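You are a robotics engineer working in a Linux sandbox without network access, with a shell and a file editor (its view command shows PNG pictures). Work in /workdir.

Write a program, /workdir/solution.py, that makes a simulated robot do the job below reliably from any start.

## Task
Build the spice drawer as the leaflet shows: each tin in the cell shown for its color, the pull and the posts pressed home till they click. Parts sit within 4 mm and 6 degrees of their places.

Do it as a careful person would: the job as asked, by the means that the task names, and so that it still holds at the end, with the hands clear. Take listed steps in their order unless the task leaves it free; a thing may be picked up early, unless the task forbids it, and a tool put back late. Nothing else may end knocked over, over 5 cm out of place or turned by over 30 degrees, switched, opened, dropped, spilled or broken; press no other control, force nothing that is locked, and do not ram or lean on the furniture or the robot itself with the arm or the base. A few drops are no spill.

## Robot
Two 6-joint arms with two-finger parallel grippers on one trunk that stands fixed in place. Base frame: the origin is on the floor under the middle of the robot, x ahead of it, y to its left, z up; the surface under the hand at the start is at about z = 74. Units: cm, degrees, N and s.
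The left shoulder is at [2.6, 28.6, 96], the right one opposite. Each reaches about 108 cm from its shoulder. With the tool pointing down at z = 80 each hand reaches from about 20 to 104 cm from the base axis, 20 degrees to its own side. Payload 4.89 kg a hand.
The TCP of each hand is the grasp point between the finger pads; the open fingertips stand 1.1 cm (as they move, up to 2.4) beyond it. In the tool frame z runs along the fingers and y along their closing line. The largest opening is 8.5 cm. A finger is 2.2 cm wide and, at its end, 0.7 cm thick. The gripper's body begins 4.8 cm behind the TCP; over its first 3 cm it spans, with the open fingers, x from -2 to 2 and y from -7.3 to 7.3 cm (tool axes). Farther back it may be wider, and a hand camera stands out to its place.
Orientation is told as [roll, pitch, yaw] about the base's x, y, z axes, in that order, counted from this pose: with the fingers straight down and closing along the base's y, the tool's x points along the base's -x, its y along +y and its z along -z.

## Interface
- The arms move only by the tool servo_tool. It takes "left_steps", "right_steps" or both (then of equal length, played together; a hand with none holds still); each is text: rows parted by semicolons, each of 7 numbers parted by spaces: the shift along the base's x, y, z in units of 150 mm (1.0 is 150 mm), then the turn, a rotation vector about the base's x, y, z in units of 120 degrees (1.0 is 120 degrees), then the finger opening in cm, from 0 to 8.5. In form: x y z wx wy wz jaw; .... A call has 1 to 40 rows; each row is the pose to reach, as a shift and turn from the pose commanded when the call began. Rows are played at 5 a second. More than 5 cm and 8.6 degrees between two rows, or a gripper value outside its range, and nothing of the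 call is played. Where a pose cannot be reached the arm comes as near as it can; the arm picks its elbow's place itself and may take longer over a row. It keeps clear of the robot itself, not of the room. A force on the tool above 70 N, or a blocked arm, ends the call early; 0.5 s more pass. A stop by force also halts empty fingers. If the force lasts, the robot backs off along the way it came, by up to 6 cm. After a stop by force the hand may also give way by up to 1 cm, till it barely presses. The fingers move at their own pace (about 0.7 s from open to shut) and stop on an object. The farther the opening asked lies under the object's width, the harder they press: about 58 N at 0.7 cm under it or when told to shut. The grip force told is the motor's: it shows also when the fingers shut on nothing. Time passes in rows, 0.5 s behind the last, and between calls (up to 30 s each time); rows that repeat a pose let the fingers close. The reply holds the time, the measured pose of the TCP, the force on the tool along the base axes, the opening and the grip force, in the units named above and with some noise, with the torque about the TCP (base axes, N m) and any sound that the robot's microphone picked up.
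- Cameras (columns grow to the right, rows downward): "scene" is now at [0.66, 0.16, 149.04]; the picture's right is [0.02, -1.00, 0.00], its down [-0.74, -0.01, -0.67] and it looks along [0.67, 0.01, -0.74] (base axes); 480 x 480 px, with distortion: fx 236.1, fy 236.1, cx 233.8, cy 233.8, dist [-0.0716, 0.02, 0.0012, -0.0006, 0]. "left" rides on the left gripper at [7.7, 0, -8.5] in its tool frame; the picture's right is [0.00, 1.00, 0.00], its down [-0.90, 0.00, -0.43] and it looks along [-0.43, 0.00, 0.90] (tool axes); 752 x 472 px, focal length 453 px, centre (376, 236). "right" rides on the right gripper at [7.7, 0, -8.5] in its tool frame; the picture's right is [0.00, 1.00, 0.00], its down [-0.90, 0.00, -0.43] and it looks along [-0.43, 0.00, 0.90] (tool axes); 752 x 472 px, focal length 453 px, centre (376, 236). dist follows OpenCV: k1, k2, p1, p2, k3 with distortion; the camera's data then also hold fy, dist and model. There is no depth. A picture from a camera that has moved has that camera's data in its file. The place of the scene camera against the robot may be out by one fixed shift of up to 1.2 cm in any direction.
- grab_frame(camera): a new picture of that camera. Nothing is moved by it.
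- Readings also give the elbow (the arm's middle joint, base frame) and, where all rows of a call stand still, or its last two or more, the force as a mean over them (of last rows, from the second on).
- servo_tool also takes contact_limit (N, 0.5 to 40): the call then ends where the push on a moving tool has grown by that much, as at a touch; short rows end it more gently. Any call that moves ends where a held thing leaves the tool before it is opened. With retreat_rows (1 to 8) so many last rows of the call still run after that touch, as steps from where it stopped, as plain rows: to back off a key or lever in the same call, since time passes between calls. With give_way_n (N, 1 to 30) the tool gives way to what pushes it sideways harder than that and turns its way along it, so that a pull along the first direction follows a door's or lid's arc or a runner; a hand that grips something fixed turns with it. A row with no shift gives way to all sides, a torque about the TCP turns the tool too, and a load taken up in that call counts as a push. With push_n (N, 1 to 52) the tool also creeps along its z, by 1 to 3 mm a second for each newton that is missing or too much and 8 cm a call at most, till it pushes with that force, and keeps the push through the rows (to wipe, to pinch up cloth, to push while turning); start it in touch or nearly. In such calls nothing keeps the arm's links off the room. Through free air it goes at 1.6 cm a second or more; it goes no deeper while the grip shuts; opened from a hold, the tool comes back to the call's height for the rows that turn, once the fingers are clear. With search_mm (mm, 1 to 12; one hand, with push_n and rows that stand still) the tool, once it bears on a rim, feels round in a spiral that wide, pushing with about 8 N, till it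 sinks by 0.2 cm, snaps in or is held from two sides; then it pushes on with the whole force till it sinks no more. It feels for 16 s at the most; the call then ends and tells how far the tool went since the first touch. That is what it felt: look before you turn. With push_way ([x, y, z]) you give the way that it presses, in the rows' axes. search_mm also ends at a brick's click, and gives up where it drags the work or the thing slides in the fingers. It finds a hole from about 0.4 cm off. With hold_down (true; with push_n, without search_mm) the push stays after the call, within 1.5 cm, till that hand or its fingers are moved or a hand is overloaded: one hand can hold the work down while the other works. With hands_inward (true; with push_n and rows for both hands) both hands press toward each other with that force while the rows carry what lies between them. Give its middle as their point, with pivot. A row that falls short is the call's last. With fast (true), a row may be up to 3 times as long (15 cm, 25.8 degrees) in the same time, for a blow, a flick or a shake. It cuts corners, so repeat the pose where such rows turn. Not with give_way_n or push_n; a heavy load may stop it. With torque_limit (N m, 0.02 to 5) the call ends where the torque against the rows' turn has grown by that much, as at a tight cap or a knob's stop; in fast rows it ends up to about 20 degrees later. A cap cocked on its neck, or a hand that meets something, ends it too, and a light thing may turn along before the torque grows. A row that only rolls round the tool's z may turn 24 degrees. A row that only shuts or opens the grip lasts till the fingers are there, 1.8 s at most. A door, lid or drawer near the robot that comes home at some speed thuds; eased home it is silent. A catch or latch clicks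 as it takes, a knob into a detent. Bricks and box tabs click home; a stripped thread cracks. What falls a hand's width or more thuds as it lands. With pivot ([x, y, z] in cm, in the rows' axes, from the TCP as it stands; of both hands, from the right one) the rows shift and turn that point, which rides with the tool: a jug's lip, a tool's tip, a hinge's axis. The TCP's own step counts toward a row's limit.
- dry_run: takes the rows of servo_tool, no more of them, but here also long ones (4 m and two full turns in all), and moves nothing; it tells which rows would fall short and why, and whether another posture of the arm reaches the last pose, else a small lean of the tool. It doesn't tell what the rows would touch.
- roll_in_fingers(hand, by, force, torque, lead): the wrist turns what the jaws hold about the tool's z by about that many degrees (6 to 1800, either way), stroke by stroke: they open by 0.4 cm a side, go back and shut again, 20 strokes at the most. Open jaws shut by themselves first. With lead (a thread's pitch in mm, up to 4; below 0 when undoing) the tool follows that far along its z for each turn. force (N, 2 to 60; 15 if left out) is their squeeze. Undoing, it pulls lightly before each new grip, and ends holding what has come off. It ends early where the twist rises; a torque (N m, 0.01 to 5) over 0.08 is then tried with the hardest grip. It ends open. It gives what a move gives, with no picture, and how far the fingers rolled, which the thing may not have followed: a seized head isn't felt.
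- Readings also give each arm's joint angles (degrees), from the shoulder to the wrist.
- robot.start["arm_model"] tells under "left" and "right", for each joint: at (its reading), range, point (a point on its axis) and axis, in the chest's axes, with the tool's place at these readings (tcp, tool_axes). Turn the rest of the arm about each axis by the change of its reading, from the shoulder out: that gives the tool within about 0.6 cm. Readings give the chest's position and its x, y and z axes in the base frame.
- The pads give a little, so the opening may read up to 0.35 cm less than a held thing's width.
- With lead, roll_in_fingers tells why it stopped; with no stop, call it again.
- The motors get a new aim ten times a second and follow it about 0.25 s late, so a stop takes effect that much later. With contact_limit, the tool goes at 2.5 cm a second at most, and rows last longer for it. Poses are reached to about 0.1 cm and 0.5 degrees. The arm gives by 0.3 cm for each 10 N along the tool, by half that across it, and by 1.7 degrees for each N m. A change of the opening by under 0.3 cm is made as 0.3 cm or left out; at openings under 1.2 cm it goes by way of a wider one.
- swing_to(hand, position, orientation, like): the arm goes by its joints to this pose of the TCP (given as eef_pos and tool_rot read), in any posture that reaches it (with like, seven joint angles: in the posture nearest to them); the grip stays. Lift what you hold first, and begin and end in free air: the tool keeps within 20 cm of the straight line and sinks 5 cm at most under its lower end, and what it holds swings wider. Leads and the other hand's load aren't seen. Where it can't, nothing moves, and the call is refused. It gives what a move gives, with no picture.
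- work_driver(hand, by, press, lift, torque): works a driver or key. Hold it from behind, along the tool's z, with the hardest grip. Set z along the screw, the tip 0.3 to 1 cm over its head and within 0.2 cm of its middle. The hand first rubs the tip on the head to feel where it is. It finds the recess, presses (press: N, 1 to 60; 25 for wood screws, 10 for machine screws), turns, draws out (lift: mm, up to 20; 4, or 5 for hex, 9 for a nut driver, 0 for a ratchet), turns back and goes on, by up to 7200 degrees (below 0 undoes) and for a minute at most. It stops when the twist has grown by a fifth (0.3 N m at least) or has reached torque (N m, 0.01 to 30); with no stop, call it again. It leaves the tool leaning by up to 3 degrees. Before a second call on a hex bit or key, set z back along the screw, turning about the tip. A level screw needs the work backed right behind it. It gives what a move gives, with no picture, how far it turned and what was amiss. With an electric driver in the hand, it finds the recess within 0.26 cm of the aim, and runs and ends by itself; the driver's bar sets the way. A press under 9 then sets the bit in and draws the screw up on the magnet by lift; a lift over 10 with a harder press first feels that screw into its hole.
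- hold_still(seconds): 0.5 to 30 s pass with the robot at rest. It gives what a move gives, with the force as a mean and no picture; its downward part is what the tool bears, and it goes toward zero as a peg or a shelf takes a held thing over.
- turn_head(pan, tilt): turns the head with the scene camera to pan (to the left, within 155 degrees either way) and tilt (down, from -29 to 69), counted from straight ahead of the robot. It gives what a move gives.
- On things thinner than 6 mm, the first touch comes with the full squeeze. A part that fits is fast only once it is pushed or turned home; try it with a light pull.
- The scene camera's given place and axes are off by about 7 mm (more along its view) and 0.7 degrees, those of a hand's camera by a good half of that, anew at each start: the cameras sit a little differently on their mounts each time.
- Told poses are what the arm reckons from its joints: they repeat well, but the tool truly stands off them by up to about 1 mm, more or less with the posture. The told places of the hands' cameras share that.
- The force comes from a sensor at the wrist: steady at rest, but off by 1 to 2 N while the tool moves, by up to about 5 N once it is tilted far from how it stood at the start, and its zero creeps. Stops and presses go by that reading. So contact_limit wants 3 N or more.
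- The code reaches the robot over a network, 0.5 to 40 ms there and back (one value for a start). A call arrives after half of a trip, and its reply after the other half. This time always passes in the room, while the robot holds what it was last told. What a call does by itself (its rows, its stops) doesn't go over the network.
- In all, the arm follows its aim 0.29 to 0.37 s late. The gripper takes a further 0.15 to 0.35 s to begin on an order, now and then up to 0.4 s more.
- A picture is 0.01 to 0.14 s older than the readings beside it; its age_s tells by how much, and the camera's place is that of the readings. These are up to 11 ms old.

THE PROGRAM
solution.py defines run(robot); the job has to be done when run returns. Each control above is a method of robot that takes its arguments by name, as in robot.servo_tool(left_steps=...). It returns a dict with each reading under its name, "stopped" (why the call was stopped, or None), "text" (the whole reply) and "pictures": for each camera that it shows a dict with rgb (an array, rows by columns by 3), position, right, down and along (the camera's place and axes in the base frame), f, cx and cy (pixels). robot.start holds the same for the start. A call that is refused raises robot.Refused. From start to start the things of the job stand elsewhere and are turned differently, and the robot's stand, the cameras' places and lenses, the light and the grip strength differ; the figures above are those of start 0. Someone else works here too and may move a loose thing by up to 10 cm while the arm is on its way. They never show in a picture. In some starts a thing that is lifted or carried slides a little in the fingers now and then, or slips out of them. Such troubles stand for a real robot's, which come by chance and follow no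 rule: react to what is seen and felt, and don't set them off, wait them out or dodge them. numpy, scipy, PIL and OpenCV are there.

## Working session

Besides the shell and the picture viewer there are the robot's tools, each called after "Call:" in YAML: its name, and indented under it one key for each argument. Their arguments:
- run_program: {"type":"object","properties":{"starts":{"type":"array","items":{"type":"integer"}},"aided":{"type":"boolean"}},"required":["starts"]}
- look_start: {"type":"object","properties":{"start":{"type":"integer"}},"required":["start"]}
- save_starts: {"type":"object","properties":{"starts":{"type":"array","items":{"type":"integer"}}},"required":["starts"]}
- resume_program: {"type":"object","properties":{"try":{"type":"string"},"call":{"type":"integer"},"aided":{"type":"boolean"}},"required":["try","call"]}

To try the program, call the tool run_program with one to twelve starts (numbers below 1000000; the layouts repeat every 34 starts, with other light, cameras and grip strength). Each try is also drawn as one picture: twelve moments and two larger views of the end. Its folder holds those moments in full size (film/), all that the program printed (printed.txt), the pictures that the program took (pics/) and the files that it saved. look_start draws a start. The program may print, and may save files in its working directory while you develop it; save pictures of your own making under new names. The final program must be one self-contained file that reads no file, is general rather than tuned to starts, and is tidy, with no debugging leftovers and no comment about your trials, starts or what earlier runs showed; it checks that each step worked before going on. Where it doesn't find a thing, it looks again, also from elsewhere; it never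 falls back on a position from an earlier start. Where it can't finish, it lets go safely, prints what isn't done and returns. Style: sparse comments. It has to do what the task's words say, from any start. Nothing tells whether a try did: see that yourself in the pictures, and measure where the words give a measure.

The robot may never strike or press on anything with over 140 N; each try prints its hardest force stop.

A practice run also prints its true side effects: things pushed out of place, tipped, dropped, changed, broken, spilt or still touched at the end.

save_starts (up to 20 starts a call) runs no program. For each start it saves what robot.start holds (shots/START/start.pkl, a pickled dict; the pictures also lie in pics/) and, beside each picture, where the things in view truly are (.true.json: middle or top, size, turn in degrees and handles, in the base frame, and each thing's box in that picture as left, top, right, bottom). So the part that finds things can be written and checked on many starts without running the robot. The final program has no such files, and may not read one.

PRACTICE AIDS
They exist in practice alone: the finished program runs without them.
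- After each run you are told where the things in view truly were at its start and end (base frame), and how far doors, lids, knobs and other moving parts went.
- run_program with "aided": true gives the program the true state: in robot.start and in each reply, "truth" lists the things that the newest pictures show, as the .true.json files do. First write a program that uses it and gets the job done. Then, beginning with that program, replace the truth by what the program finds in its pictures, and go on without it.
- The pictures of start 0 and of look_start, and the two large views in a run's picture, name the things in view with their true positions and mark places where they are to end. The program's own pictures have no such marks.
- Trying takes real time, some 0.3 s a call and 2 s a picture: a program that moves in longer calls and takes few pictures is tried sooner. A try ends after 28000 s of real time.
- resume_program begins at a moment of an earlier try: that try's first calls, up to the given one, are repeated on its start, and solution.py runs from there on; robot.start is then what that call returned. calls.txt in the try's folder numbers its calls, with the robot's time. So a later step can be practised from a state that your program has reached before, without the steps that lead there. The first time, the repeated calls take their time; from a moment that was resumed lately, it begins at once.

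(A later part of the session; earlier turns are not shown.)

```bash
cd /workdir; ls; ls src dev; wc -l src/*.py; cat build.sh
```

```text
build.sh
dev
pics
runs
shots
solution.py
src
start0
tmp
tools_montage.py
dev:
data.py
drop.py
exp1.py
exp2.py
exp3.py
fake.py
lg.sh
m1.py
m2.py
m3.py
m4.py
mini.py
mk_sights.py
pics.py
plot_layouts.py
quiet.py
reach.py
show.py
t_cal.py
t_col.py
t_d0.py
t_d1.py
t_h2.py
t_hunt.py
t_ih.py
t_l2.py
t_leaf.py
t_ov.py
t_plan.py
t_s.py
t_s2.py
t_scan.py
t_sight.py
t_table.py
t_x.py
t_x2.py
trace.py
truth.py
vis0.py

src:
10_geom.py
20_parts.py
30_vision.py
35_hunt.py
40_arm.py
50_plan.py
60_bench.py
70_job.py
  130 src/10_geom.py
  138 src/20_parts.py
  389 src/30_vision.py
  111 src/35_hunt.py
  176 src/40_arm.py
  134 src/50_plan.py
  229 src/60_bench.py
  396 src/70_job.py
 1703 total
#!/bin/bash
# usage: build.sh extra-files...
cd /workdir
for f in src/*.py "$@"; do cat $f; echo; echo; done | python3 -c "import sys;print(sys.stdin.read().rstrip())" > solution.py
```

```bash
cd /workdir; cat src/10_geom.py src/20_parts.py
```

```text
"""Builds the spice drawer: dividers, front, pull, tins, posts and rails, in the leaflet's order.

Units are cm, degrees and N. Poses are 4 x 4 matrices in the base frame. A part's frame lies in the
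middle of its top face, with x along its length.
"""
import itertools
from functools import lru_cache

import cv2
import numpy as np
from scipy.spatial.transform import Rotation

TABLE_Z = 74.0
DOWN = np.diag([-1.0, 1.0, -1.0, 1.0])


class Trouble(Exception):
    """A step did not work."""


def pose(p=(0, 0, 0), yaw=0.0, pitch=0.0, roll=0.0):
    a, b, c = np.radians([yaw, pitch, roll])
    ca, sa, cb, sb, cc, sc = np.cos(a), np.sin(a), np.cos(b), np.sin(b), np.cos(c), np.sin(c)
    return np.array([[ca * cb, ca * sb * sc - sa * cc, ca * sb * cc + sa * sc, p[0]],
                     [sa * cb, sa * sb * sc + ca * cc, sa * sb * cc - ca * sc, p[1]],
                     [-sb, cb * sc, cb * cc, p[2]],
                     [0, 0, 0, 1.0]])


def angles(T):
    """Yaw, pitch and roll of a pose."""
    return np.degrees([np.arctan2(T[1, 0], T[0, 0]), np.arcsin(np.clip(-T[2, 0], -1, 1)),
                       np.arctan2(T[2, 1], T[2, 2])])


def tool(p, yaw=0.0, pitch=0.0, roll=0.0):
    return pose(p, yaw, pitch, roll) @ DOWN


def inv(T):
    out = np.eye(4)
    out[:3, :3] = T[:3, :3].T
    out[:3, 3] = -T[:3, 3] @ T[:3, :3]
    return out


def apply(T, points):
    return np.asarray(points) @ T[:3, :3].T + T[:3, 3]


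def shifted(T, by):
    out = T.copy()
    out[:3, 3] += by
    return out


def raised(T, height):
    return shifted(T, (0, 0, height))


def twist(v):
    """The pose for a shift v[:3] and a rotation vector v[3:6]."""
    out = np.eye(4)
    out[:3, :3] = cv2.Rodrigues(np.radians(np.asarray(v[3:6], float)))[0]
    out[:3, 3] = v[:3]
    return out


def untwist(T):
    return np.r_[T[:3, 3], np.degrees(cv2.Rodrigues(T[:3, :3])[0][:, 0])]


def blend(A, B, k):
    return B if k == 1 else A @ twist(k * untwist(inv(A) @ B))


def gap(A, B):
    """Distance and angle between two poses."""
    cosine = (np.sum(A[:3, :3] * B[:3, :3]) - 1) / 2
    return np.linalg.norm(A[:3, 3] - B[:3, 3]), np.degrees(np.arccos(np.clip(cosine, -1, 1)))


def wrap(angle, period=360.0):
    return (angle + period / 2) % period - period / 2


def block(x, y, z):
    """A solid from its three ranges: middle, half sizes and whether it is round."""
    ranges = np.sort(np.array([x, y, z], float))
    return np.r_[ranges.mean(1), np.ptp(ranges, axis=1) / 2, 0]


def rod(radius, z, at=(0, 0)):
    return np.r_[at, np.mean(z), radius, radius, abs(z[1] - z[0]) / 2, 1]


class Solids:
    """Blocks and upright rods, each set with its own pose."""

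    def __init__(self, placed):
        rows = np.array([s for _, solids in placed for s in solids]).reshape(-1, 7)
        self.frames = np.array([F for T, solids in placed for F in [inv(T)] * len(solids)]).reshape(-1, 4, 4)
        self.frames[:, :3, 3] -= rows[:, :3]
        self.half, self.round = rows[:, 3:6], rows[:, 6] > 0

    def local(self, points):
        return points @ self.frames[:, :3, :3].transpose(0, 2, 1) + self.frames[:, None, :3, 3]

    def distance(self, points):
        q = np.abs(self.local(points))
        q[self.round, :, 0] = np.hypot(q[self.round, :, 0], q[self.round, :, 1])
        q[self.round, :, 1] = 0
        q -= self.half[:, None]
        x, y, z = q[..., 0], q[..., 1], q[..., 2]
        outside = np.sqrt(np.maximum(x, 0) ** 2 + np.maximum(y, 0) ** 2 + np.maximum(z, 0) ** 2)
        return (outside + np.minimum(np.maximum(np.maximum(x, y), z), 0)).min(0, initial=np.inf)

    def hides(self, eye, points, shrink=0.03):
        """Which of the points can't be seen from the eye."""
        origin = self.local(eye[None])
        ray = self.local(points) - origin
        ray[np.abs(ray) < 1e-9] = 1e-9
        half = self.half[:, None] - shrink
        ends = np.stack([(-half - origin) / ray, (half - origin) / ray])
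        enter, leave = ends.min(0), ends.max(0)
        o, r = origin[self.round, :, :2], ray[self.round, :, :2]
        a, b, c = (r * r).sum(2), (o * r).sum(2), (o * o).sum(2) - half[self.round, :, 0] ** 2
        root = np.sqrt(np.maximum(b * b - a * c, 0))
        enter[self.round, :, 0], leave[self.round, :, 0] = (-b - root) / a, (-b + root) / a
        return (np.maximum(enter.max(2), 0) < np.minimum(leave.min(2), 1)).any(0)
# ---------------------------------------------------------------- shapes of the parts

def loop(points):
    return list(zip(points, points[1:] + points[:1]))


def rectangle(x, y, z=0.0):
    return loop([(x[0], y[0], z), (x[1], y[0], z), (x[1], y[1], z), (x[0], y[1], z)])


def ring(radius, z=0.0, at=(0, 0)):
    n = int(8 + 6 * radius)
    turns, radius = np.arange(n) * 2 * np.pi / n, radius / np.cos(np.pi / n) ** 0.75
    return loop([(at[0] + radius * np.cos(a), at[1] + radius * np.sin(a), z) for a in turns])


def plate(outline, half, swap=False):
    """The edges of an outline (x, z) drawn out along y, or along x with swap."""
    faces = [[(s * half, u, z) if swap else (u, s * half, z) for u, z in outline] for s in (1, -1)]
    return loop(faces[0]) + loop(faces[1]) + list(zip(*faces))


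def notches(places, z, depth):
    way = np.sign(depth)
    cut = [(0.55, 0), (0.35, 0.4 * way), (0.35, depth)]
    return [(x + s * u, z + v) for x in places for s in (-1, 1) for u, v in cut[::-s]]


class Shape:
    """Solids to keep clear of and edges to look for; top is the top's height over the table at the start."""

    def __init__(self, name, top, solids, edges, colour, period=180):
        self.name, self.top, self.solids, self.colour, self.period = name, top, solids, colour, period
        pieces = []
        for a, b in np.array(edges, float):
            steps = np.linspace(a, b, int(np.linalg.norm(b - a) / 0.9) + 2)
            pieces += zip(steps, steps[1:])
        self.edges = np.array(pieces)
        rows = np.array(solids)
        self.low, self.high = (rows[:, :3] - rows[:, 3:6]).min(0), (rows[:, :3] + rows[:, 3:6]).max(0)
        self.middle, size = (self.low + self.high) / 2, self.high - self.low
        self.lever = np.hypot(np.roll(size, 1), np.roll(size, 2)) / 2

    def outline(self, eye):
        """The edges with the sides of the rods, as seen from a point in the part's frame."""
        out = [self.edges]
        for x, y, z, radius, _, half, is_rod in self.solids:
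            away = np.hypot(eye[0] - x, eye[1] - y)
            if is_rod and away > 1.2 * radius:
                for a in np.arctan2(eye[1] - y, eye[0] - x) + np.array([1, -1]) * np.arccos(radius / away):
                    steps = np.linspace((0, 0, -half), (0, 0, half), int(2 * half / 0.6) + 2)
                    steps += (x + radius * np.cos(a), y + radius * np.sin(a), z)
                    out.append(np.stack([steps[:-1], steps[1:]], 1))
        return np.concatenate(out)


COLUMNS, ROWS = (-6.6, 0.0, 6.6), (-3.3, 3.3)
HOLES = [(x, y) for y in (-10.4, 10.4) for x in (-11.0, 11.0)]


def box_shape():
    def wall(half, across, places):
        slots = [(p + s * 0.34, across + d) for p in places for s, d in ((-1, 0), (-1, 0.5), (1, 0.5), (1, 0))]
        return [(-half, across)] + slots

    side, end = wall(12.9, 9.6, COLUMNS), wall(9.6, 12.9, ROWS)
    inner = side + [(v, -u) for u, v in end]
    inner += [(-x, -y) for x, y in inner]
    edges = rectangle((-14.5, 14.5), (-11.2, 11.2)) + loop([(x, y, 0) for x, y in inner])
    edges += [((x, y, 0), (x, y, -3.5)) for x, y in inner if (abs(x) == 12.9) != (abs(y) == 9.6)]
    solids = [block((-14.5, 14.5), (-11.5, 11.5), (-6.2, -5.4))]
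    for s in (1, -1):
        solids += [block((-14.5, 14.5), (9.6 * s, 11.2 * s), (-6.2, 0)), block((12.9 * s, 14.5 * s), (-11.2, 11.2), (-6.2, 0)),
                   block((-15.5, -15.0), (6.2 * s, 7.8 * s), (-4.9, -0.9))]
        edges += rectangle((-15.5, -15.0), (6.2 * s, 7.8 * s), -0.9)
    for hole in HOLES:
        edges += ring(0.43, 0, hole)
    return Shape("box", 6.2, solids, edges, "wood", 360)


def divider_shape(name, half, colour, above=(), below=()):
    outline = ([(-half, -5.0), (-half, 0)] + notches(above, 0, -2.7) + [(half, 0), (half, -5.0), (half - 0.2, -5.4)]
               + notches(below, -5.4, 2.7)[::-1] + [(0.2 - half, -5.4)])
    solids = []
    for places, z in ((above, (-2.7, 0)), (below, (-5.4, -2.7))):
        ends = [-half] + [x + s * 0.45 for x in places for s in (-1, 1)] + [half]
        solids += [block(ends[k:k + 2], (-0.3, 0.3), z) for k in range(0, len(ends), 2)]
    return Shape(name, 6.0, solids + [block((-half, half), (-0.3, 0.3), (-2.8, -2.6))], plate(outline, 0.3), colour)


def front_shape():
    outline = [(-12.5, -12), (-12.5, 0), (-4.6, 0), (-4.6, -0.3), (4.6, -0.3), (4.6, 0), (12.5, 0), (12.5, -12)]
    slots = [((x + u, 0.9, -11.5), (x + u, 0.9, -6.6)) for x in (-7, 7) for u in (-0.375, 0.375)]
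    solids = [block((-12.5, 12.5), (-0.9, 0.9), (-12, -0.3))]
    solids += [block((4.6 * s, 12.5 * s), (-0.9, 0.9), (-0.5, 0)) for s in (1, -1)]
    return Shape("front", 12.6, solids, plate(outline, 0.9) + slots, "white", 360)


def pull_shape():
    legs = [(-1.9, -1.65, -1.0), (-0.51, -0.26, -1.85), (1.65, 1.9, -1.85)]
    outline = [p for a, b, z in legs for p in ((a, -0.25), (a, z), (b, z), (b, -0.25))][1:-1] + [(1.9, 0), (-1.9, 0)]
    solids = [block((-4.5, 4.5), (-1.9, 1.9), (-0.25, 0))] + [block((-4.5, 4.5), (a, b), (z, 0)) for a, b, z in legs]
    return Shape("pull", 1.85, solids, plate(outline, 4.5, swap=True), "gold", 360)


TABLE = Shape("table", 0, [block((-35, 35), (-60, 60), (-4, 0))], rectangle((-35, 35), (-60, 60)), None)
BOX, FRONT, PULL = box_shape(), front_shape(), pull_shape()
LONG = divider_shape("long divider", 13.35, "walnut", above=COLUMNS)
SHORT = divider_shape("short divider", 10.05, "cherry", below=ROWS)
TINS = {colour: Shape(colour + " tin", 7.8, [rod(2.8, (-7.8, 0))], ring(2.8) + ring(2.8, -1.2) + ring(2.55, -7.8), colour, 0)
        for colour in ("blue", "yellow", "green", "red")}
POST = Shape("post", 7.2, [rod(0.3, (-1.2, 0)), rod(0.7, (-4.8, -1.2)), rod(0.39, (-6.0, -4.8))],
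             ring(0.18) + ring(0.7, -1.2) + ring(0.7, -4.8), "black", 0)
POST_RACK = Shape("post rack", 2.4, [block((-8, 8), (-2.4, 2.4), (-2.4, 0))], rectangle((-8, 8), (-2.4, 2.4)), "wood")
RAIL = Shape("rail", 2.6, [block((-12.5, 12.5), (-0.7, 0.7), (-1, 0))],
             plate([(-12.5, -1), (-12.5, 0), (12.5, 0), (12.5, -1)], 0.7) + ring(0.35, 0, (11, 0)) + ring(0.35, 0, (-11, 0)),
             "metal")

# The rests that the parts stand in, in the frame of each part.
RESTS = {LONG: [block((-9.8, 9.8), (-2.2, 2.2), (-6, -3.6))], SHORT: [block((-7.5, 7.5), (-2.2, 2.2), (-6, -3.6))],
         FRONT: [block((-10, 10), (-3, 3), (-12.6, -10))],
         RAIL: [block((-7.8, 7.8), (-2.1, 2.1), (-2.6, -2))] + [block((6.2 * s, 7.8 * s), (-2.1, 2.1), (-2.6, -0.6)) for s in (1, -1)]}


def on_sheet(u, v):
    """A point of the leaflet, which leans back by 30 degrees, from the middle of its lower edge."""
    return v * 0.5, -u, v * 0.866


def sheet_shape(*outlines):
    edges = [edge for points in outlines for edge in loop([on_sheet(*p) for p in points])]
    return Shape("leaflet", 0.5, [block((5, 6), (0, 1), (0, 1))], edges, "white")


PLAN_OUTLINE = [(14.5, 1.45), (14.5, 7.7), (6.5, 7.7), (6.5, 8.0), (6.05, 8.0), (6.05, 5.8), (5.6, 5.8), (5.6, 3.35),
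                (6.05, 3.35), (6.05, 1.15), (6.5, 1.15), (6.5, 1.45)]
PLAN, LEAFLET = sheet_shape(PLAN_OUTLINE), sheet_shape(PLAN_OUTLINE, [(-21.07, 0), (21.07, 0), (21.07, 29.7), (-21.07, 29.7)])
CELLS = [(x, y) for x in (-9.9, -3.3, 3.3, 9.9) for y in (-6.6, 0.0, 6.6)]
```

```bash
cd /workdir; cat src/30_vision.py
```

```text
# ---------------------------------------------------------------- cameras

MOUNT = pose((7.69, 0, -8.47), 90, 0, -25.5)


def camera_pose(picture):
    u, _, v = np.linalg.svd(np.array([picture["right"], picture["down"], picture["along"]]).T)
    T = pose(picture["position"])
    T[:3, :3] = u @ v
    return T


def find_table(picture):
    """The pose of the green table top in a picture of the scene camera."""
    log = np.log(cv2.GaussianBlur(picture["rgb"].astype(np.float32), (0, 0), 1.0) + 6)
    green = log[..., 1] - 0.8 * log[..., 0] - 0.2 * log[..., 2]
    green = np.clip(green - np.median(green), -0.02, 0.12)
    grid = np.stack(np.broadcast_arrays(np.arange(20.0, 150)[:, None], np.arange(-110.0, 110), TABLE_Z), -1)
    k1, k2, p1, p2, k3 = picture["dist"]
    best = (-np.inf, None)
    for yaw in range(-80, 81):
        seen = apply(inv(camera_pose(picture)) @ pose(yaw=yaw), grid)
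        x, y = np.moveaxis(seen[..., :2] / np.maximum(seen[..., 2:], 1), -1, 0)
        r2 = x * x + y * y
        gain = 1 + k1 * r2 + k2 * r2 ** 2 + k3 * r2 ** 3
        u = (x * gain + 2 * p1 * x * y + p2 * (r2 + 2 * x * x)) * picture["f"] + picture["cx"] - 0.5
        v = (y * gain + p1 * (r2 + 2 * y * y) + 2 * p2 * x * y) * picture["fy"] + picture["cy"] - 0.5
        flat = cv2.remap(green, u.astype(np.float32), v.astype(np.float32), cv2.INTER_LINEAR)
        inner, top, outer = (cv2.boxFilter(flat, -1, (121 + d, 71 + d), normalize=False, borderType=cv2.BORDER_CONSTANT)
                             for d in (-12, 0, 12))
        score = 4.25 * top - 2 * inner - 2 * outer
        if score.max() > best[0]:
            best = score.max(), pose(yaw=yaw) @ pose(grid[np.unravel_index(score.argmax(), score.shape)])
    return best[1]


class Camera:
    """A hand's camera: the bias of its told pose against the tool's, and a correction (shift, turn, focal length in %)."""

    def __init__(self, start, name):
        model = start["arm_model"][name]
        hand = pose(np.add(start["chest position"], model["tcp"]))
        hand[:3, :3] = Rotation.from_matrix(np.transpose(model["tool_axes"])).as_matrix()
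        self.name, self.error, self.tone = name, np.zeros(7), None
        told, eye = camera_pose(start["pictures"][name]), hand @ MOUNT
        self.bias_turn, self.bias_shift = eye[:3, :3] @ told[:3, :3].T, eye[:3, 3] - told[:3, 3]

    def hand(self, picture):
        eye = shifted(camera_pose(picture), self.bias_shift)
        eye[:3, :3] = self.bias_turn @ eye[:3, :3]
        return eye @ inv(MOUNT)


def finger_blocks(jaw):
    tip, half = fingertip(jaw), jaw / 2
    return [block((-x, x), (s * (half + a), s * (half + b)), (tip - c, tip - d)) for s in (1, -1)
            for x, a, b, c, d in ((1.3, -0.1, 1.1, 2.0, -0.2), (1.3, -0.1, 1.8, 4.5, 0.8), (1.7, 0.0, 4.5, 7.5, 3.0))]


class View:
    """A picture of a hand's camera."""

    def __init__(self, picture, camera, jaw):
        self.camera, self.fingers = camera, finger_blocks(jaw)
        self.hand = camera.hand(picture)
        self.image = cv2.GaussianBlur(picture["rgb"].astype(np.float32), (0, 0), 0.8)
        self.told_focal, self.centre = picture["f"], np.array([picture["cx"], picture["cy"]]) - 0.5
        self.size = np.array(self.image.shape[1::-1])
        self.tone = camera.tone

    @property
    def eye(self):
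        return self.hand @ MOUNT @ twist(self.camera.error)

    @property
    def focal(self):
        return self.told_focal * (1 + self.camera.error[6] / 100)

    def project(self, points):
        seen = apply(inv(self.eye), points)
        return seen[..., :2] / np.maximum(seen[..., 2:], 0.5) * self.focal + self.centre

    def at(self, pixels, image=None):
        grid = pixels.astype(np.float32).reshape(len(pixels), -1, 2)
        values = cv2.remap(self.image if image is None else image, grid, None, cv2.INTER_LINEAR)
        return values.reshape(pixels.shape[:-1] + values.shape[2:])

    def mask(self):
        """1 where the fingers leave the picture free."""
        free = np.pad(np.ones(self.size[::-1] - 12, np.float32), 6)
        for solid in self.fingers:
            corners = solid[:3] + (solid[3:6] + 0.2) * list(itertools.product((1, -1), repeat=3))
            cv2.fillConvexPoly(free, cv2.convexHull(self.project(apply(self.hand, corners)).astype(np.int32)), 0)
        return free

    def shows(self, points, around=()):
        pixels = self.project(points)
        seen = np.all((pixels > 5) & (pixels < self.size - 6), axis=1)
        seen[seen] = ~Solids([(self.hand, self.fingers), *around]).hides(self.eye[:3, 3], points[seen])
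        return seen


def pixel_moves(view, T, points, directions):
    """How far a part's points move along these picture directions with its pose and the camera's correction."""
    relative = inv(view.eye) @ T
    seen = apply(relative, points)
    radial = np.sum(directions * seen[:, :2], axis=1) / seen[:, 2]
    push = np.c_[directions, -radial] * view.focal / seen[:, 2:]
    local = push @ relative[:3, :3]
    return np.c_[local, np.radians(np.cross(points, local)), -push, -np.radians(np.cross(seen, push)), radial * view.focal / 100]


class Edges:
    """A shape's visible edges in a view: how they move with its pose, and the contrast found across them."""

    def __init__(self, view, shape, T, around, reach=np.zeros(6)):
        edges = shape.outline(apply(inv(T), view.eye[:3, 3]))
        ends = view.project(apply(T, edges))
        keep = np.linalg.norm(ends[:, 1] - ends[:, 0], axis=1) > 2
        keep[keep] = view.shows(apply(T, edges[keep].mean(1)), [(T, shape.solids), *around])
        self.points, ends = edges[keep].mean(1), ends[keep]
        along = ends[:, 1] - ends[:, 0]
        normal = along[:, ::-1] * (-1, 1) / np.linalg.norm(along, axis=1, keepdims=True)
        self.moves = pixel_moves(view, T, self.points, normal)[:, :6]
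        self.span = int(min(90, 7 + (np.abs(self.moves) @ reach).max(initial=0)))
        self.offsets = np.arange(-self.span, self.span + 0.1, 0.5)
        self.slope = self.strength = np.zeros((0, len(self.offsets)), np.float32)
        self.pixels = view.project(apply(T, self.points))
        if len(ends):
            spots = ends[:, None, 0] + along[:, None] * np.linspace(0.12, 0.88, 7)[:, None]
            across = np.arange(-self.span - 1, self.span + 1.1, 0.5)[:, None]
            pixels = spots[:, :, None] + normal[:, None, None] * across
            colours = view.at(np.clip(pixels, 0, view.size - 1)).mean(1)
            self.slope = np.linalg.norm(colours[:, 4:] - colours[:, :-4], axis=2)
            sharp = np.maximum(self.slope - cv2.blur(self.slope, (17, 1)), 0)
            self.strength = sharp ** 2 / (sharp ** 2 + (1.5 + 0.03 * colours[:, 2:-2].mean(2)) ** 2)

    def peaks(self, within):
        """The offset of the nearest strong edge, and how much it counts."""
        slope = self.slope
        top = (slope[:, 1:-1] >= slope[:, :-2]) & (slope[:, 1:-1] > slope[:, 2:])
        worth = top * self.strength[:, 1:-1] * slope[:, 1:-1] ** 0.5 * np.exp(-(self.offsets[1:-1] / within) ** 2)
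        rows, k = np.arange(len(slope)), worth.argmax(1) + 1
        a, b, c = slope[rows, k - 1], slope[rows, k], slope[rows, k + 1]
        offset = self.offsets[k] + 0.25 * np.clip((a - c) / np.minimum(a - 2 * b + c, -1e-6), -1, 1)
        return offset, self.strength[rows, k] * top[rows, k - 1] * (np.abs(offset) < 2 * within)

    def match(self):
        offset, weight = self.peaks(1.2)
        return weight * np.exp(-(offset / 1.2) ** 2)


def best_shift(sets, reach, start):
    """The change of pose within reach that lays the most edges on contrast, by a beam search.

    The edges were taken with the change start already made.
    """
    span = max(e.span for e in sets)
    strength = np.concatenate([np.pad(e.strength, ((0, 0), (2 * (span - e.span) + 1,) * 2)) for e in sets])
    moves = np.concatenate([e.moves for e in sets])
    scaled = moves * reach
    weights = np.sum(scaled @ np.linalg.inv(scaled.T @ scaled + 10 * np.eye(6)) * scaled, axis=1)
    weights = np.clip(weights / max(weights.mean(), 1e-9), 0.5, 5)
    thin = slice(None, None, len(moves) // 500 + 1)
    strength, moves, weights = strength[thin], moves[thin], weights[thin]
    gain, half, cells = (weights @ moves ** 4 / weights.sum()) ** 0.25, reach.copy(), np.zeros((1, 6))
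    while True:
        k = np.argmax(half * gain)
        done = half[k] * gain[k] < 0.5
        if not done:
            half[k] /= 2
            cells = np.r_[cells - half[k] * np.eye(6)[k], cells + half[k] * np.eye(6)[k]]
        if done or len(cells) > 2000:
            width = 2 * int(1.2 * np.linalg.norm(half * gain)) + 1
            wide = cv2.blur(cv2.dilate(strength, np.ones((1, width), np.uint8)), (width, 1))
            wide[:, [0, -1]] = 0
            index = np.clip(2 * ((cells - start) @ moves.T + span) + 1.5, 0, wide.shape[1] - 1).astype(int)
            score = wide[np.arange(len(moves)), index] @ weights
            score *= 1 - 0.04 * np.sum((cells / np.maximum(reach, 1e-6)) ** 2, axis=1)
            cells = cells[np.argsort(-score)[:1000]]
        if done:
            return cells[0]


def solve(moves, offsets, weights, mean, spread, scale):
    """Robust least squares with a prior; gives the step and its covariance."""
    step, prior = np.zeros(len(mean)), 1 / np.maximum(spread, 1e-6) ** 2
    for width in (3 * scale, 2 * scale, scale, scale):
        w = weights / (1 + ((offsets - moves @ step) / width) ** 2) / 0.6 ** 2
        covariance = np.linalg.inv((moves.T * w) @ moves + np.diag(prior))
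        step = covariance @ ((moves.T * w) @ offsets + prior * mean)
    return step, covariance


class Fit:
    """A shape's pose in some views, searched within reach (shifts and turns in its own frame) of a guess."""

    def __init__(self, shape, guess, views, reach, around=(), spread=None):
        reach = np.array(reach, float)
        spread = reach if spread is None else np.array(spread, float)
        self.pose, self.quality, self.seen, self.doubt = guess, 0.0, 0, spread
        self.match, total = np.zeros(0), np.zeros(6)
        for _ in range(2):
            sets = [Edges(v, shape, guess @ twist(total), around, reach + np.abs(total)) for v in views]
            views = [v for v, e in zip(views, sets) if len(e.points)]
            if sum(len(e.points) for e in sets) < 6:
                return
            total = best_shift(sets, reach, total)
        for within in (2.5, 1.8, 1.4, 0):
            self.pose = guess @ twist(total)
            sets = [Edges(v, shape, self.pose, around) for v in views]
            if within:
                offsets, weights = np.concatenate([e.peaks(within) for e in sets], axis=1)
                step, covariance = solve(np.concatenate([e.moves for e in sets]), offsets, weights, -total, spread, within / 3)
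                total = total + step
        self.match = np.concatenate([e.match() for e in sets])
        self.seen, self.quality = len(self.match), self.match.sum() / max(len(self.match), 1)
        self.doubt = np.sqrt(np.diag(covariance))


def calibrate(camera, box, views, around):
    """Corrects the camera from views of the box out of several directions; gives the box's pose and the views used."""
    spread = np.array([3, 3, 0.15, 0.03, 0.03, 5, 0.4, 0.4, 0.8, 0.5, 0.5, 0.5, 0.6])
    level = box
    for reach in ((2.0, 2.0, 2.4, 0.8, 0.8, 3), (0.6, 0.6, 0.4, 0.2, 0.2, 1)):
        fits = [(v, Fit(BOX, box, [v], reach, around)) for v in views]
        found = [(v, Edges(v, BOX, f.pose, around)) for v, f in fits if f.seen > 100 and f.quality > 0.55]
        for _ in range(3 if found else 0):
            rows = []
            for view, edges in found:
                off = edges.pixels - view.project(apply(box, edges.points))
                for axis in np.eye(2):
                    moves = pixel_moves(view, box, edges.points, np.tile(axis, (len(off), 1)))
                    rows.append(np.c_[moves, off @ axis, np.full(len(off), 0.1)])
            rows = np.concatenate(rows)
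            mean = -np.r_[untwist(inv(level) @ box), camera.error]
            step = solve(rows[:, :13], rows[:, 13], rows[:, 14], mean, spread, 2.0)[0]
            box, camera.error = box @ twist(step), camera.error + step[6:]
    return box, [v for v, _ in found]


# ---------------------------------------------------------------- finding things

# Mean and spread of log(R / G), log(B / G) and log(G), counted from the table's colour.
COLOURS = {"red": ((1.4, 0.0, -0.4), (0.4, 0.16, 0.8)), "yellow": ((0.48, -1.12, 0.65), (0.13, 0.3, 0.6)),
           "blue": ((-0.34, 0.68, 0.0), (0.18, 0.24, 0.8)), "green": ((-0.35, -0.55, 0.1), (0.16, 0.22, 0.8)),
           "metal": ((0.23, 0.08, 1.0), (0.09, 0.09, 0.7)), "black": ((0.17, 0.18, -1.7), (0.25, 0.25, 0.6)),
           "wood": ((0.34, -0.17, 0.75), (0.12, 0.12, 0.6)), "walnut": ((0.63, -0.22, -0.55), (0.15, 0.15, 0.7)),
           "cherry": ((0.57, -0.4, 0.0), (0.13, 0.15, 0.65)), "white": ((0.21, 0.06, 0.75), (0.08, 0.09, 0.6)),
           "gold": ((0.56, -1.2, -0.15), (0.14, 0.28, 0.7))}


def tones(rgb):
    log = np.log(rgb + 4)
    return np.stack([log[..., 0] - log[..., 1], log[..., 2] - log[..., 1], log[..., 1]], -1)


def table_tone(view, table):
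    spots = apply(table, [(x, y, 0) for x in range(-33, 34, 2) for y in range(-58, 59, 2)])
    found = tones(view.at(view.project(spots[view.shows(spots)])[:, None])[:, 0])
    return np.median(found[found[:, 0] <= np.quantile(found[:, 0], 0.45)], axis=0)


def likeness(view, colour, rgb):
    """How much these pixels of a view look like the colour, with the table's green as the measure of the light."""
    mean, spread = np.array(COLOURS[colour], np.float32)
    return np.exp(-0.25 * np.sum(((tones(rgb) - view.tone - mean) / spread) ** 2, axis=-1))


@lru_cache(maxsize=None)
def top_face(shape):
    """Points on a shape's top face and just beside it."""
    solids = Solids([(np.eye(4), shape.solids)])
    xs, ys = (np.linspace(-h - 0.9, h + 0.9, 2 * int(h / 0.3) + 7) for h in shape.high[:2])
    points = np.array([(x, y, -0.1 if shape is not FRONT else -0.35) for x in xs for y in ys])
    away = solids.distance(points)
    pick = np.random.default_rng(0).permutation
    return pick(points[away < -0.04])[:40], pick(points[(away > 0.55) & (away < 0.95)])[:50]


def scan(shape, views, area, half, count):
    """The likeliest poses of an upright shape within a rectangle, by the edges and the colour of its top."""
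    cell, bins = 0.3, 12
    pad = int(np.linalg.norm(shape.high[:2]) / cell) + 8
    xs, ys = (np.arange(-pad - int(h / cell), pad + int(h / cell) + 1) * cell for h in half)
    plane = raised(area, TABLE_Z + shape.top - area[2, 3])
    grid = apply(plane, np.stack(np.broadcast_arrays(xs[:, None], ys, 0), -1))
    edges, colour = np.zeros((bins, *grid.shape[:2]), np.float32), np.zeros(grid.shape[:2], np.float32)
    hull, weight = np.ones_like(colour), np.full_like(colour, 0.15)
    for view in views:
        pixels = view.project(grid)
        valid = view.at(pixels, view.mask()) > 0.99
        if not valid.any():
            continue
        flat = view.at(pixels, cv2.GaussianBlur(view.image, (0, 0), 1.0))
        like, flat = likeness(view, shape.colour, flat), np.log(flat + 12)
        dx, dy = cv2.Sobel(flat, -1, 0, 1, scale=0.125), cv2.Sobel(flat, -1, 1, 0, scale=0.125)
        xx, xy, yy = (dx * dx).sum(2), (dx * dy).sum(2), (dy * dy).sum(2)
        size = (xx + yy) / (xx + yy + 0.12 ** 2) * valid
        angle = 0.5 * np.arctan2(2 * xy, xx - yy)
        for k in range(bins):
            edges[k] += size * np.cos(angle - k * np.pi / bins) ** 8
        colour += like * valid
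        hull = np.where(valid, np.minimum(hull, like), hull)
        weight += valid
    edges = np.array([cv2.GaussianBlur(e / weight, (0, 0), 0.6) for e in edges])
    colour, hull = colour / weight, hull * (weight > 1)
    rim = shape.edges[np.all(shape.edges[..., 2] > -0.35, axis=1) & (np.abs(np.diff(shape.edges[..., 2])[:, 0]) < 0.01)]
    rim = rim[::len(rim) // 70 + 1]
    along = np.arctan2(*(rim[:, 1] - rim[:, 0]).T[1::-1])
    inside, beside = top_face(shape)

    def total(maps, points, turn):
        index = np.rint(apply(turn, points)[:, :2] / cell).astype(int) + pad
        return sum(m[i:i + len(xs) - 2 * pad, j:j + len(ys) - 2 * pad] for m, (i, j) in zip(maps, index)) / len(points)

    best, yaws = np.full((len(xs) - 2 * pad, len(ys) - 2 * pad), -np.inf, np.float32), 0
    for yaw in np.arange(0, 180 if shape.period else 1, 2.5):
        turn = pose(yaw=yaw)
        facing = np.rint((along + np.radians(yaw + 90)) / np.pi * bins).astype(int) % bins
        score = (1.5 * total((edges[k] for k in facing), rim.mean(1), turn) + total(itertools.repeat(colour), inside, turn)
                 - total(itertools.repeat(hull), beside, turn))
        best, yaws = np.maximum(best, score), np.where(score > best, yaw, yaws)
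    i, j = np.nonzero(best == cv2.dilate(best, np.ones((11, 11), np.uint8)))
    order = np.argsort(-best[i, j])[:count]
    return [(plane @ pose((xs[a + pad], ys[b + pad], 0), yaws[a, b]), best[a, b]) for a, b in zip(i[order], j[order])]


def colour_share(shape, T, views, around):
    points, found = apply(T, top_face(shape)[0]), [np.zeros(3)]
    for view in views:
        seen = points[view.shows(points, around)]
        if len(seen):
            found.append(likeness(view, shape.colour, view.at(view.project(seen)[:, None])[:, 0]))
    return np.concatenate(found).mean()


def which_way(shape, T, views, around):
    """Of a pose and its half turn, the one that the shape's one-sided edges speak for, and how clearly."""
    middles = shape.edges.mean(1)
    votes = []
    for turned in (T, T @ pose(yaw=180)):
        vote = 0.0
        for view in views:
            edges = Edges(view, shape, turned, around)
            alone = np.linalg.norm(edges.points[:, None] - middles * (-1, -1, 1), axis=2).min(1) > 0.12
            vote += np.sum(edges.match()[alone] - 0.35)
        votes.append(vote)
    return T @ pose(yaw=180 * np.argmax(votes)), abs(votes[0] - votes[1])


def find(shape, count, views, area, half, others):
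    """Up to count poses of a shape that lie apart from the other things and from each other."""
    around, found = [(t.pose, t.shape.solids) for t in others], []
    for guess, score in scan(shape, views, area, half, 2 * count + 4):
        fit = Fit(shape, guess, views, (0.8, 0.8, 0, 0, 0, 3 * bool(shape.period)), around)
        colour = colour_share(shape, fit.pose, views, around)
        if fit.quality > 0.22 and colour > 0.12 and fit.quality + colour > 0.7:
            found.append((score + 1.5 * fit.quality + colour, fit.pose))
    poses = []
    for _, T in sorted(found, key=lambda f: -f[0]):
        footing = apply(T, top_face(shape)[0] * (1, 1, 0)) * (1, 1, 0) + (0, 0, TABLE_Z + 1.2)
        taken = around + [(P, [block((-x, x), (-y - 1, y + 1), (-shape.top, 0))]) for P in poses for x, y, _ in [shape.high]]
        if len(poses) < count and Solids(taken).distance(footing).min() > 0.2:
            poses.append(T)
    return poses


def find_leaflet(views, table, around):
    guesses = [table @ pose((x, y, LEAFLET.top), yaw) for x in (6, 10, 14, 18) for y in range(-15, 16, 6) for yaw in (-5, 5)]
    fits = [Fit(LEAFLET, T, views, (2.5, 3.5, 0.2, 0, 0, 5), around) for T in guesses]
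    best = max(fits, key=lambda f: f.quality * min(f.seen, 100))
    return best.pose if best.quality > 0.4 else None


def read_plan(view, leaflet):
    """The cell of each tin in the leaflet's view from above, or None if that isn't plain."""
    fit = Fit(PLAN, leaflet, [view], (0.6, 0.6, 0.2, 0, 0, 0))
    spots = np.array([[on_sheet(10.52 + 0.274 * (x + u), 4.58 + 0.274 * (y + v)) for u in (-1, 0, 1) for v in (-1, 0, 1)]
                      for x, y in CELLS])
    spots = apply(fit.pose, spots)
    if fit.quality < 0.6 or not view.shows(spots[:, 4]).all():
        return None
    found = tones(view.at(view.project(spots)).mean(1))
    red, blue, light = (found - np.median(found, axis=0)).T
    signs = {"red": red - np.abs(blue) / 2, "green": -red - np.maximum(blue, 0), "blue": blue,
             "yellow": light / 2 - blue - np.abs(red) / 2}
    plan = {colour: CELLS[np.argmax(sign)] for colour, sign in signs.items() if np.ptp(np.sort(sign)[-2:]) > 0.12}
    return plan if len(set(plan.values())) == 4 else None
```

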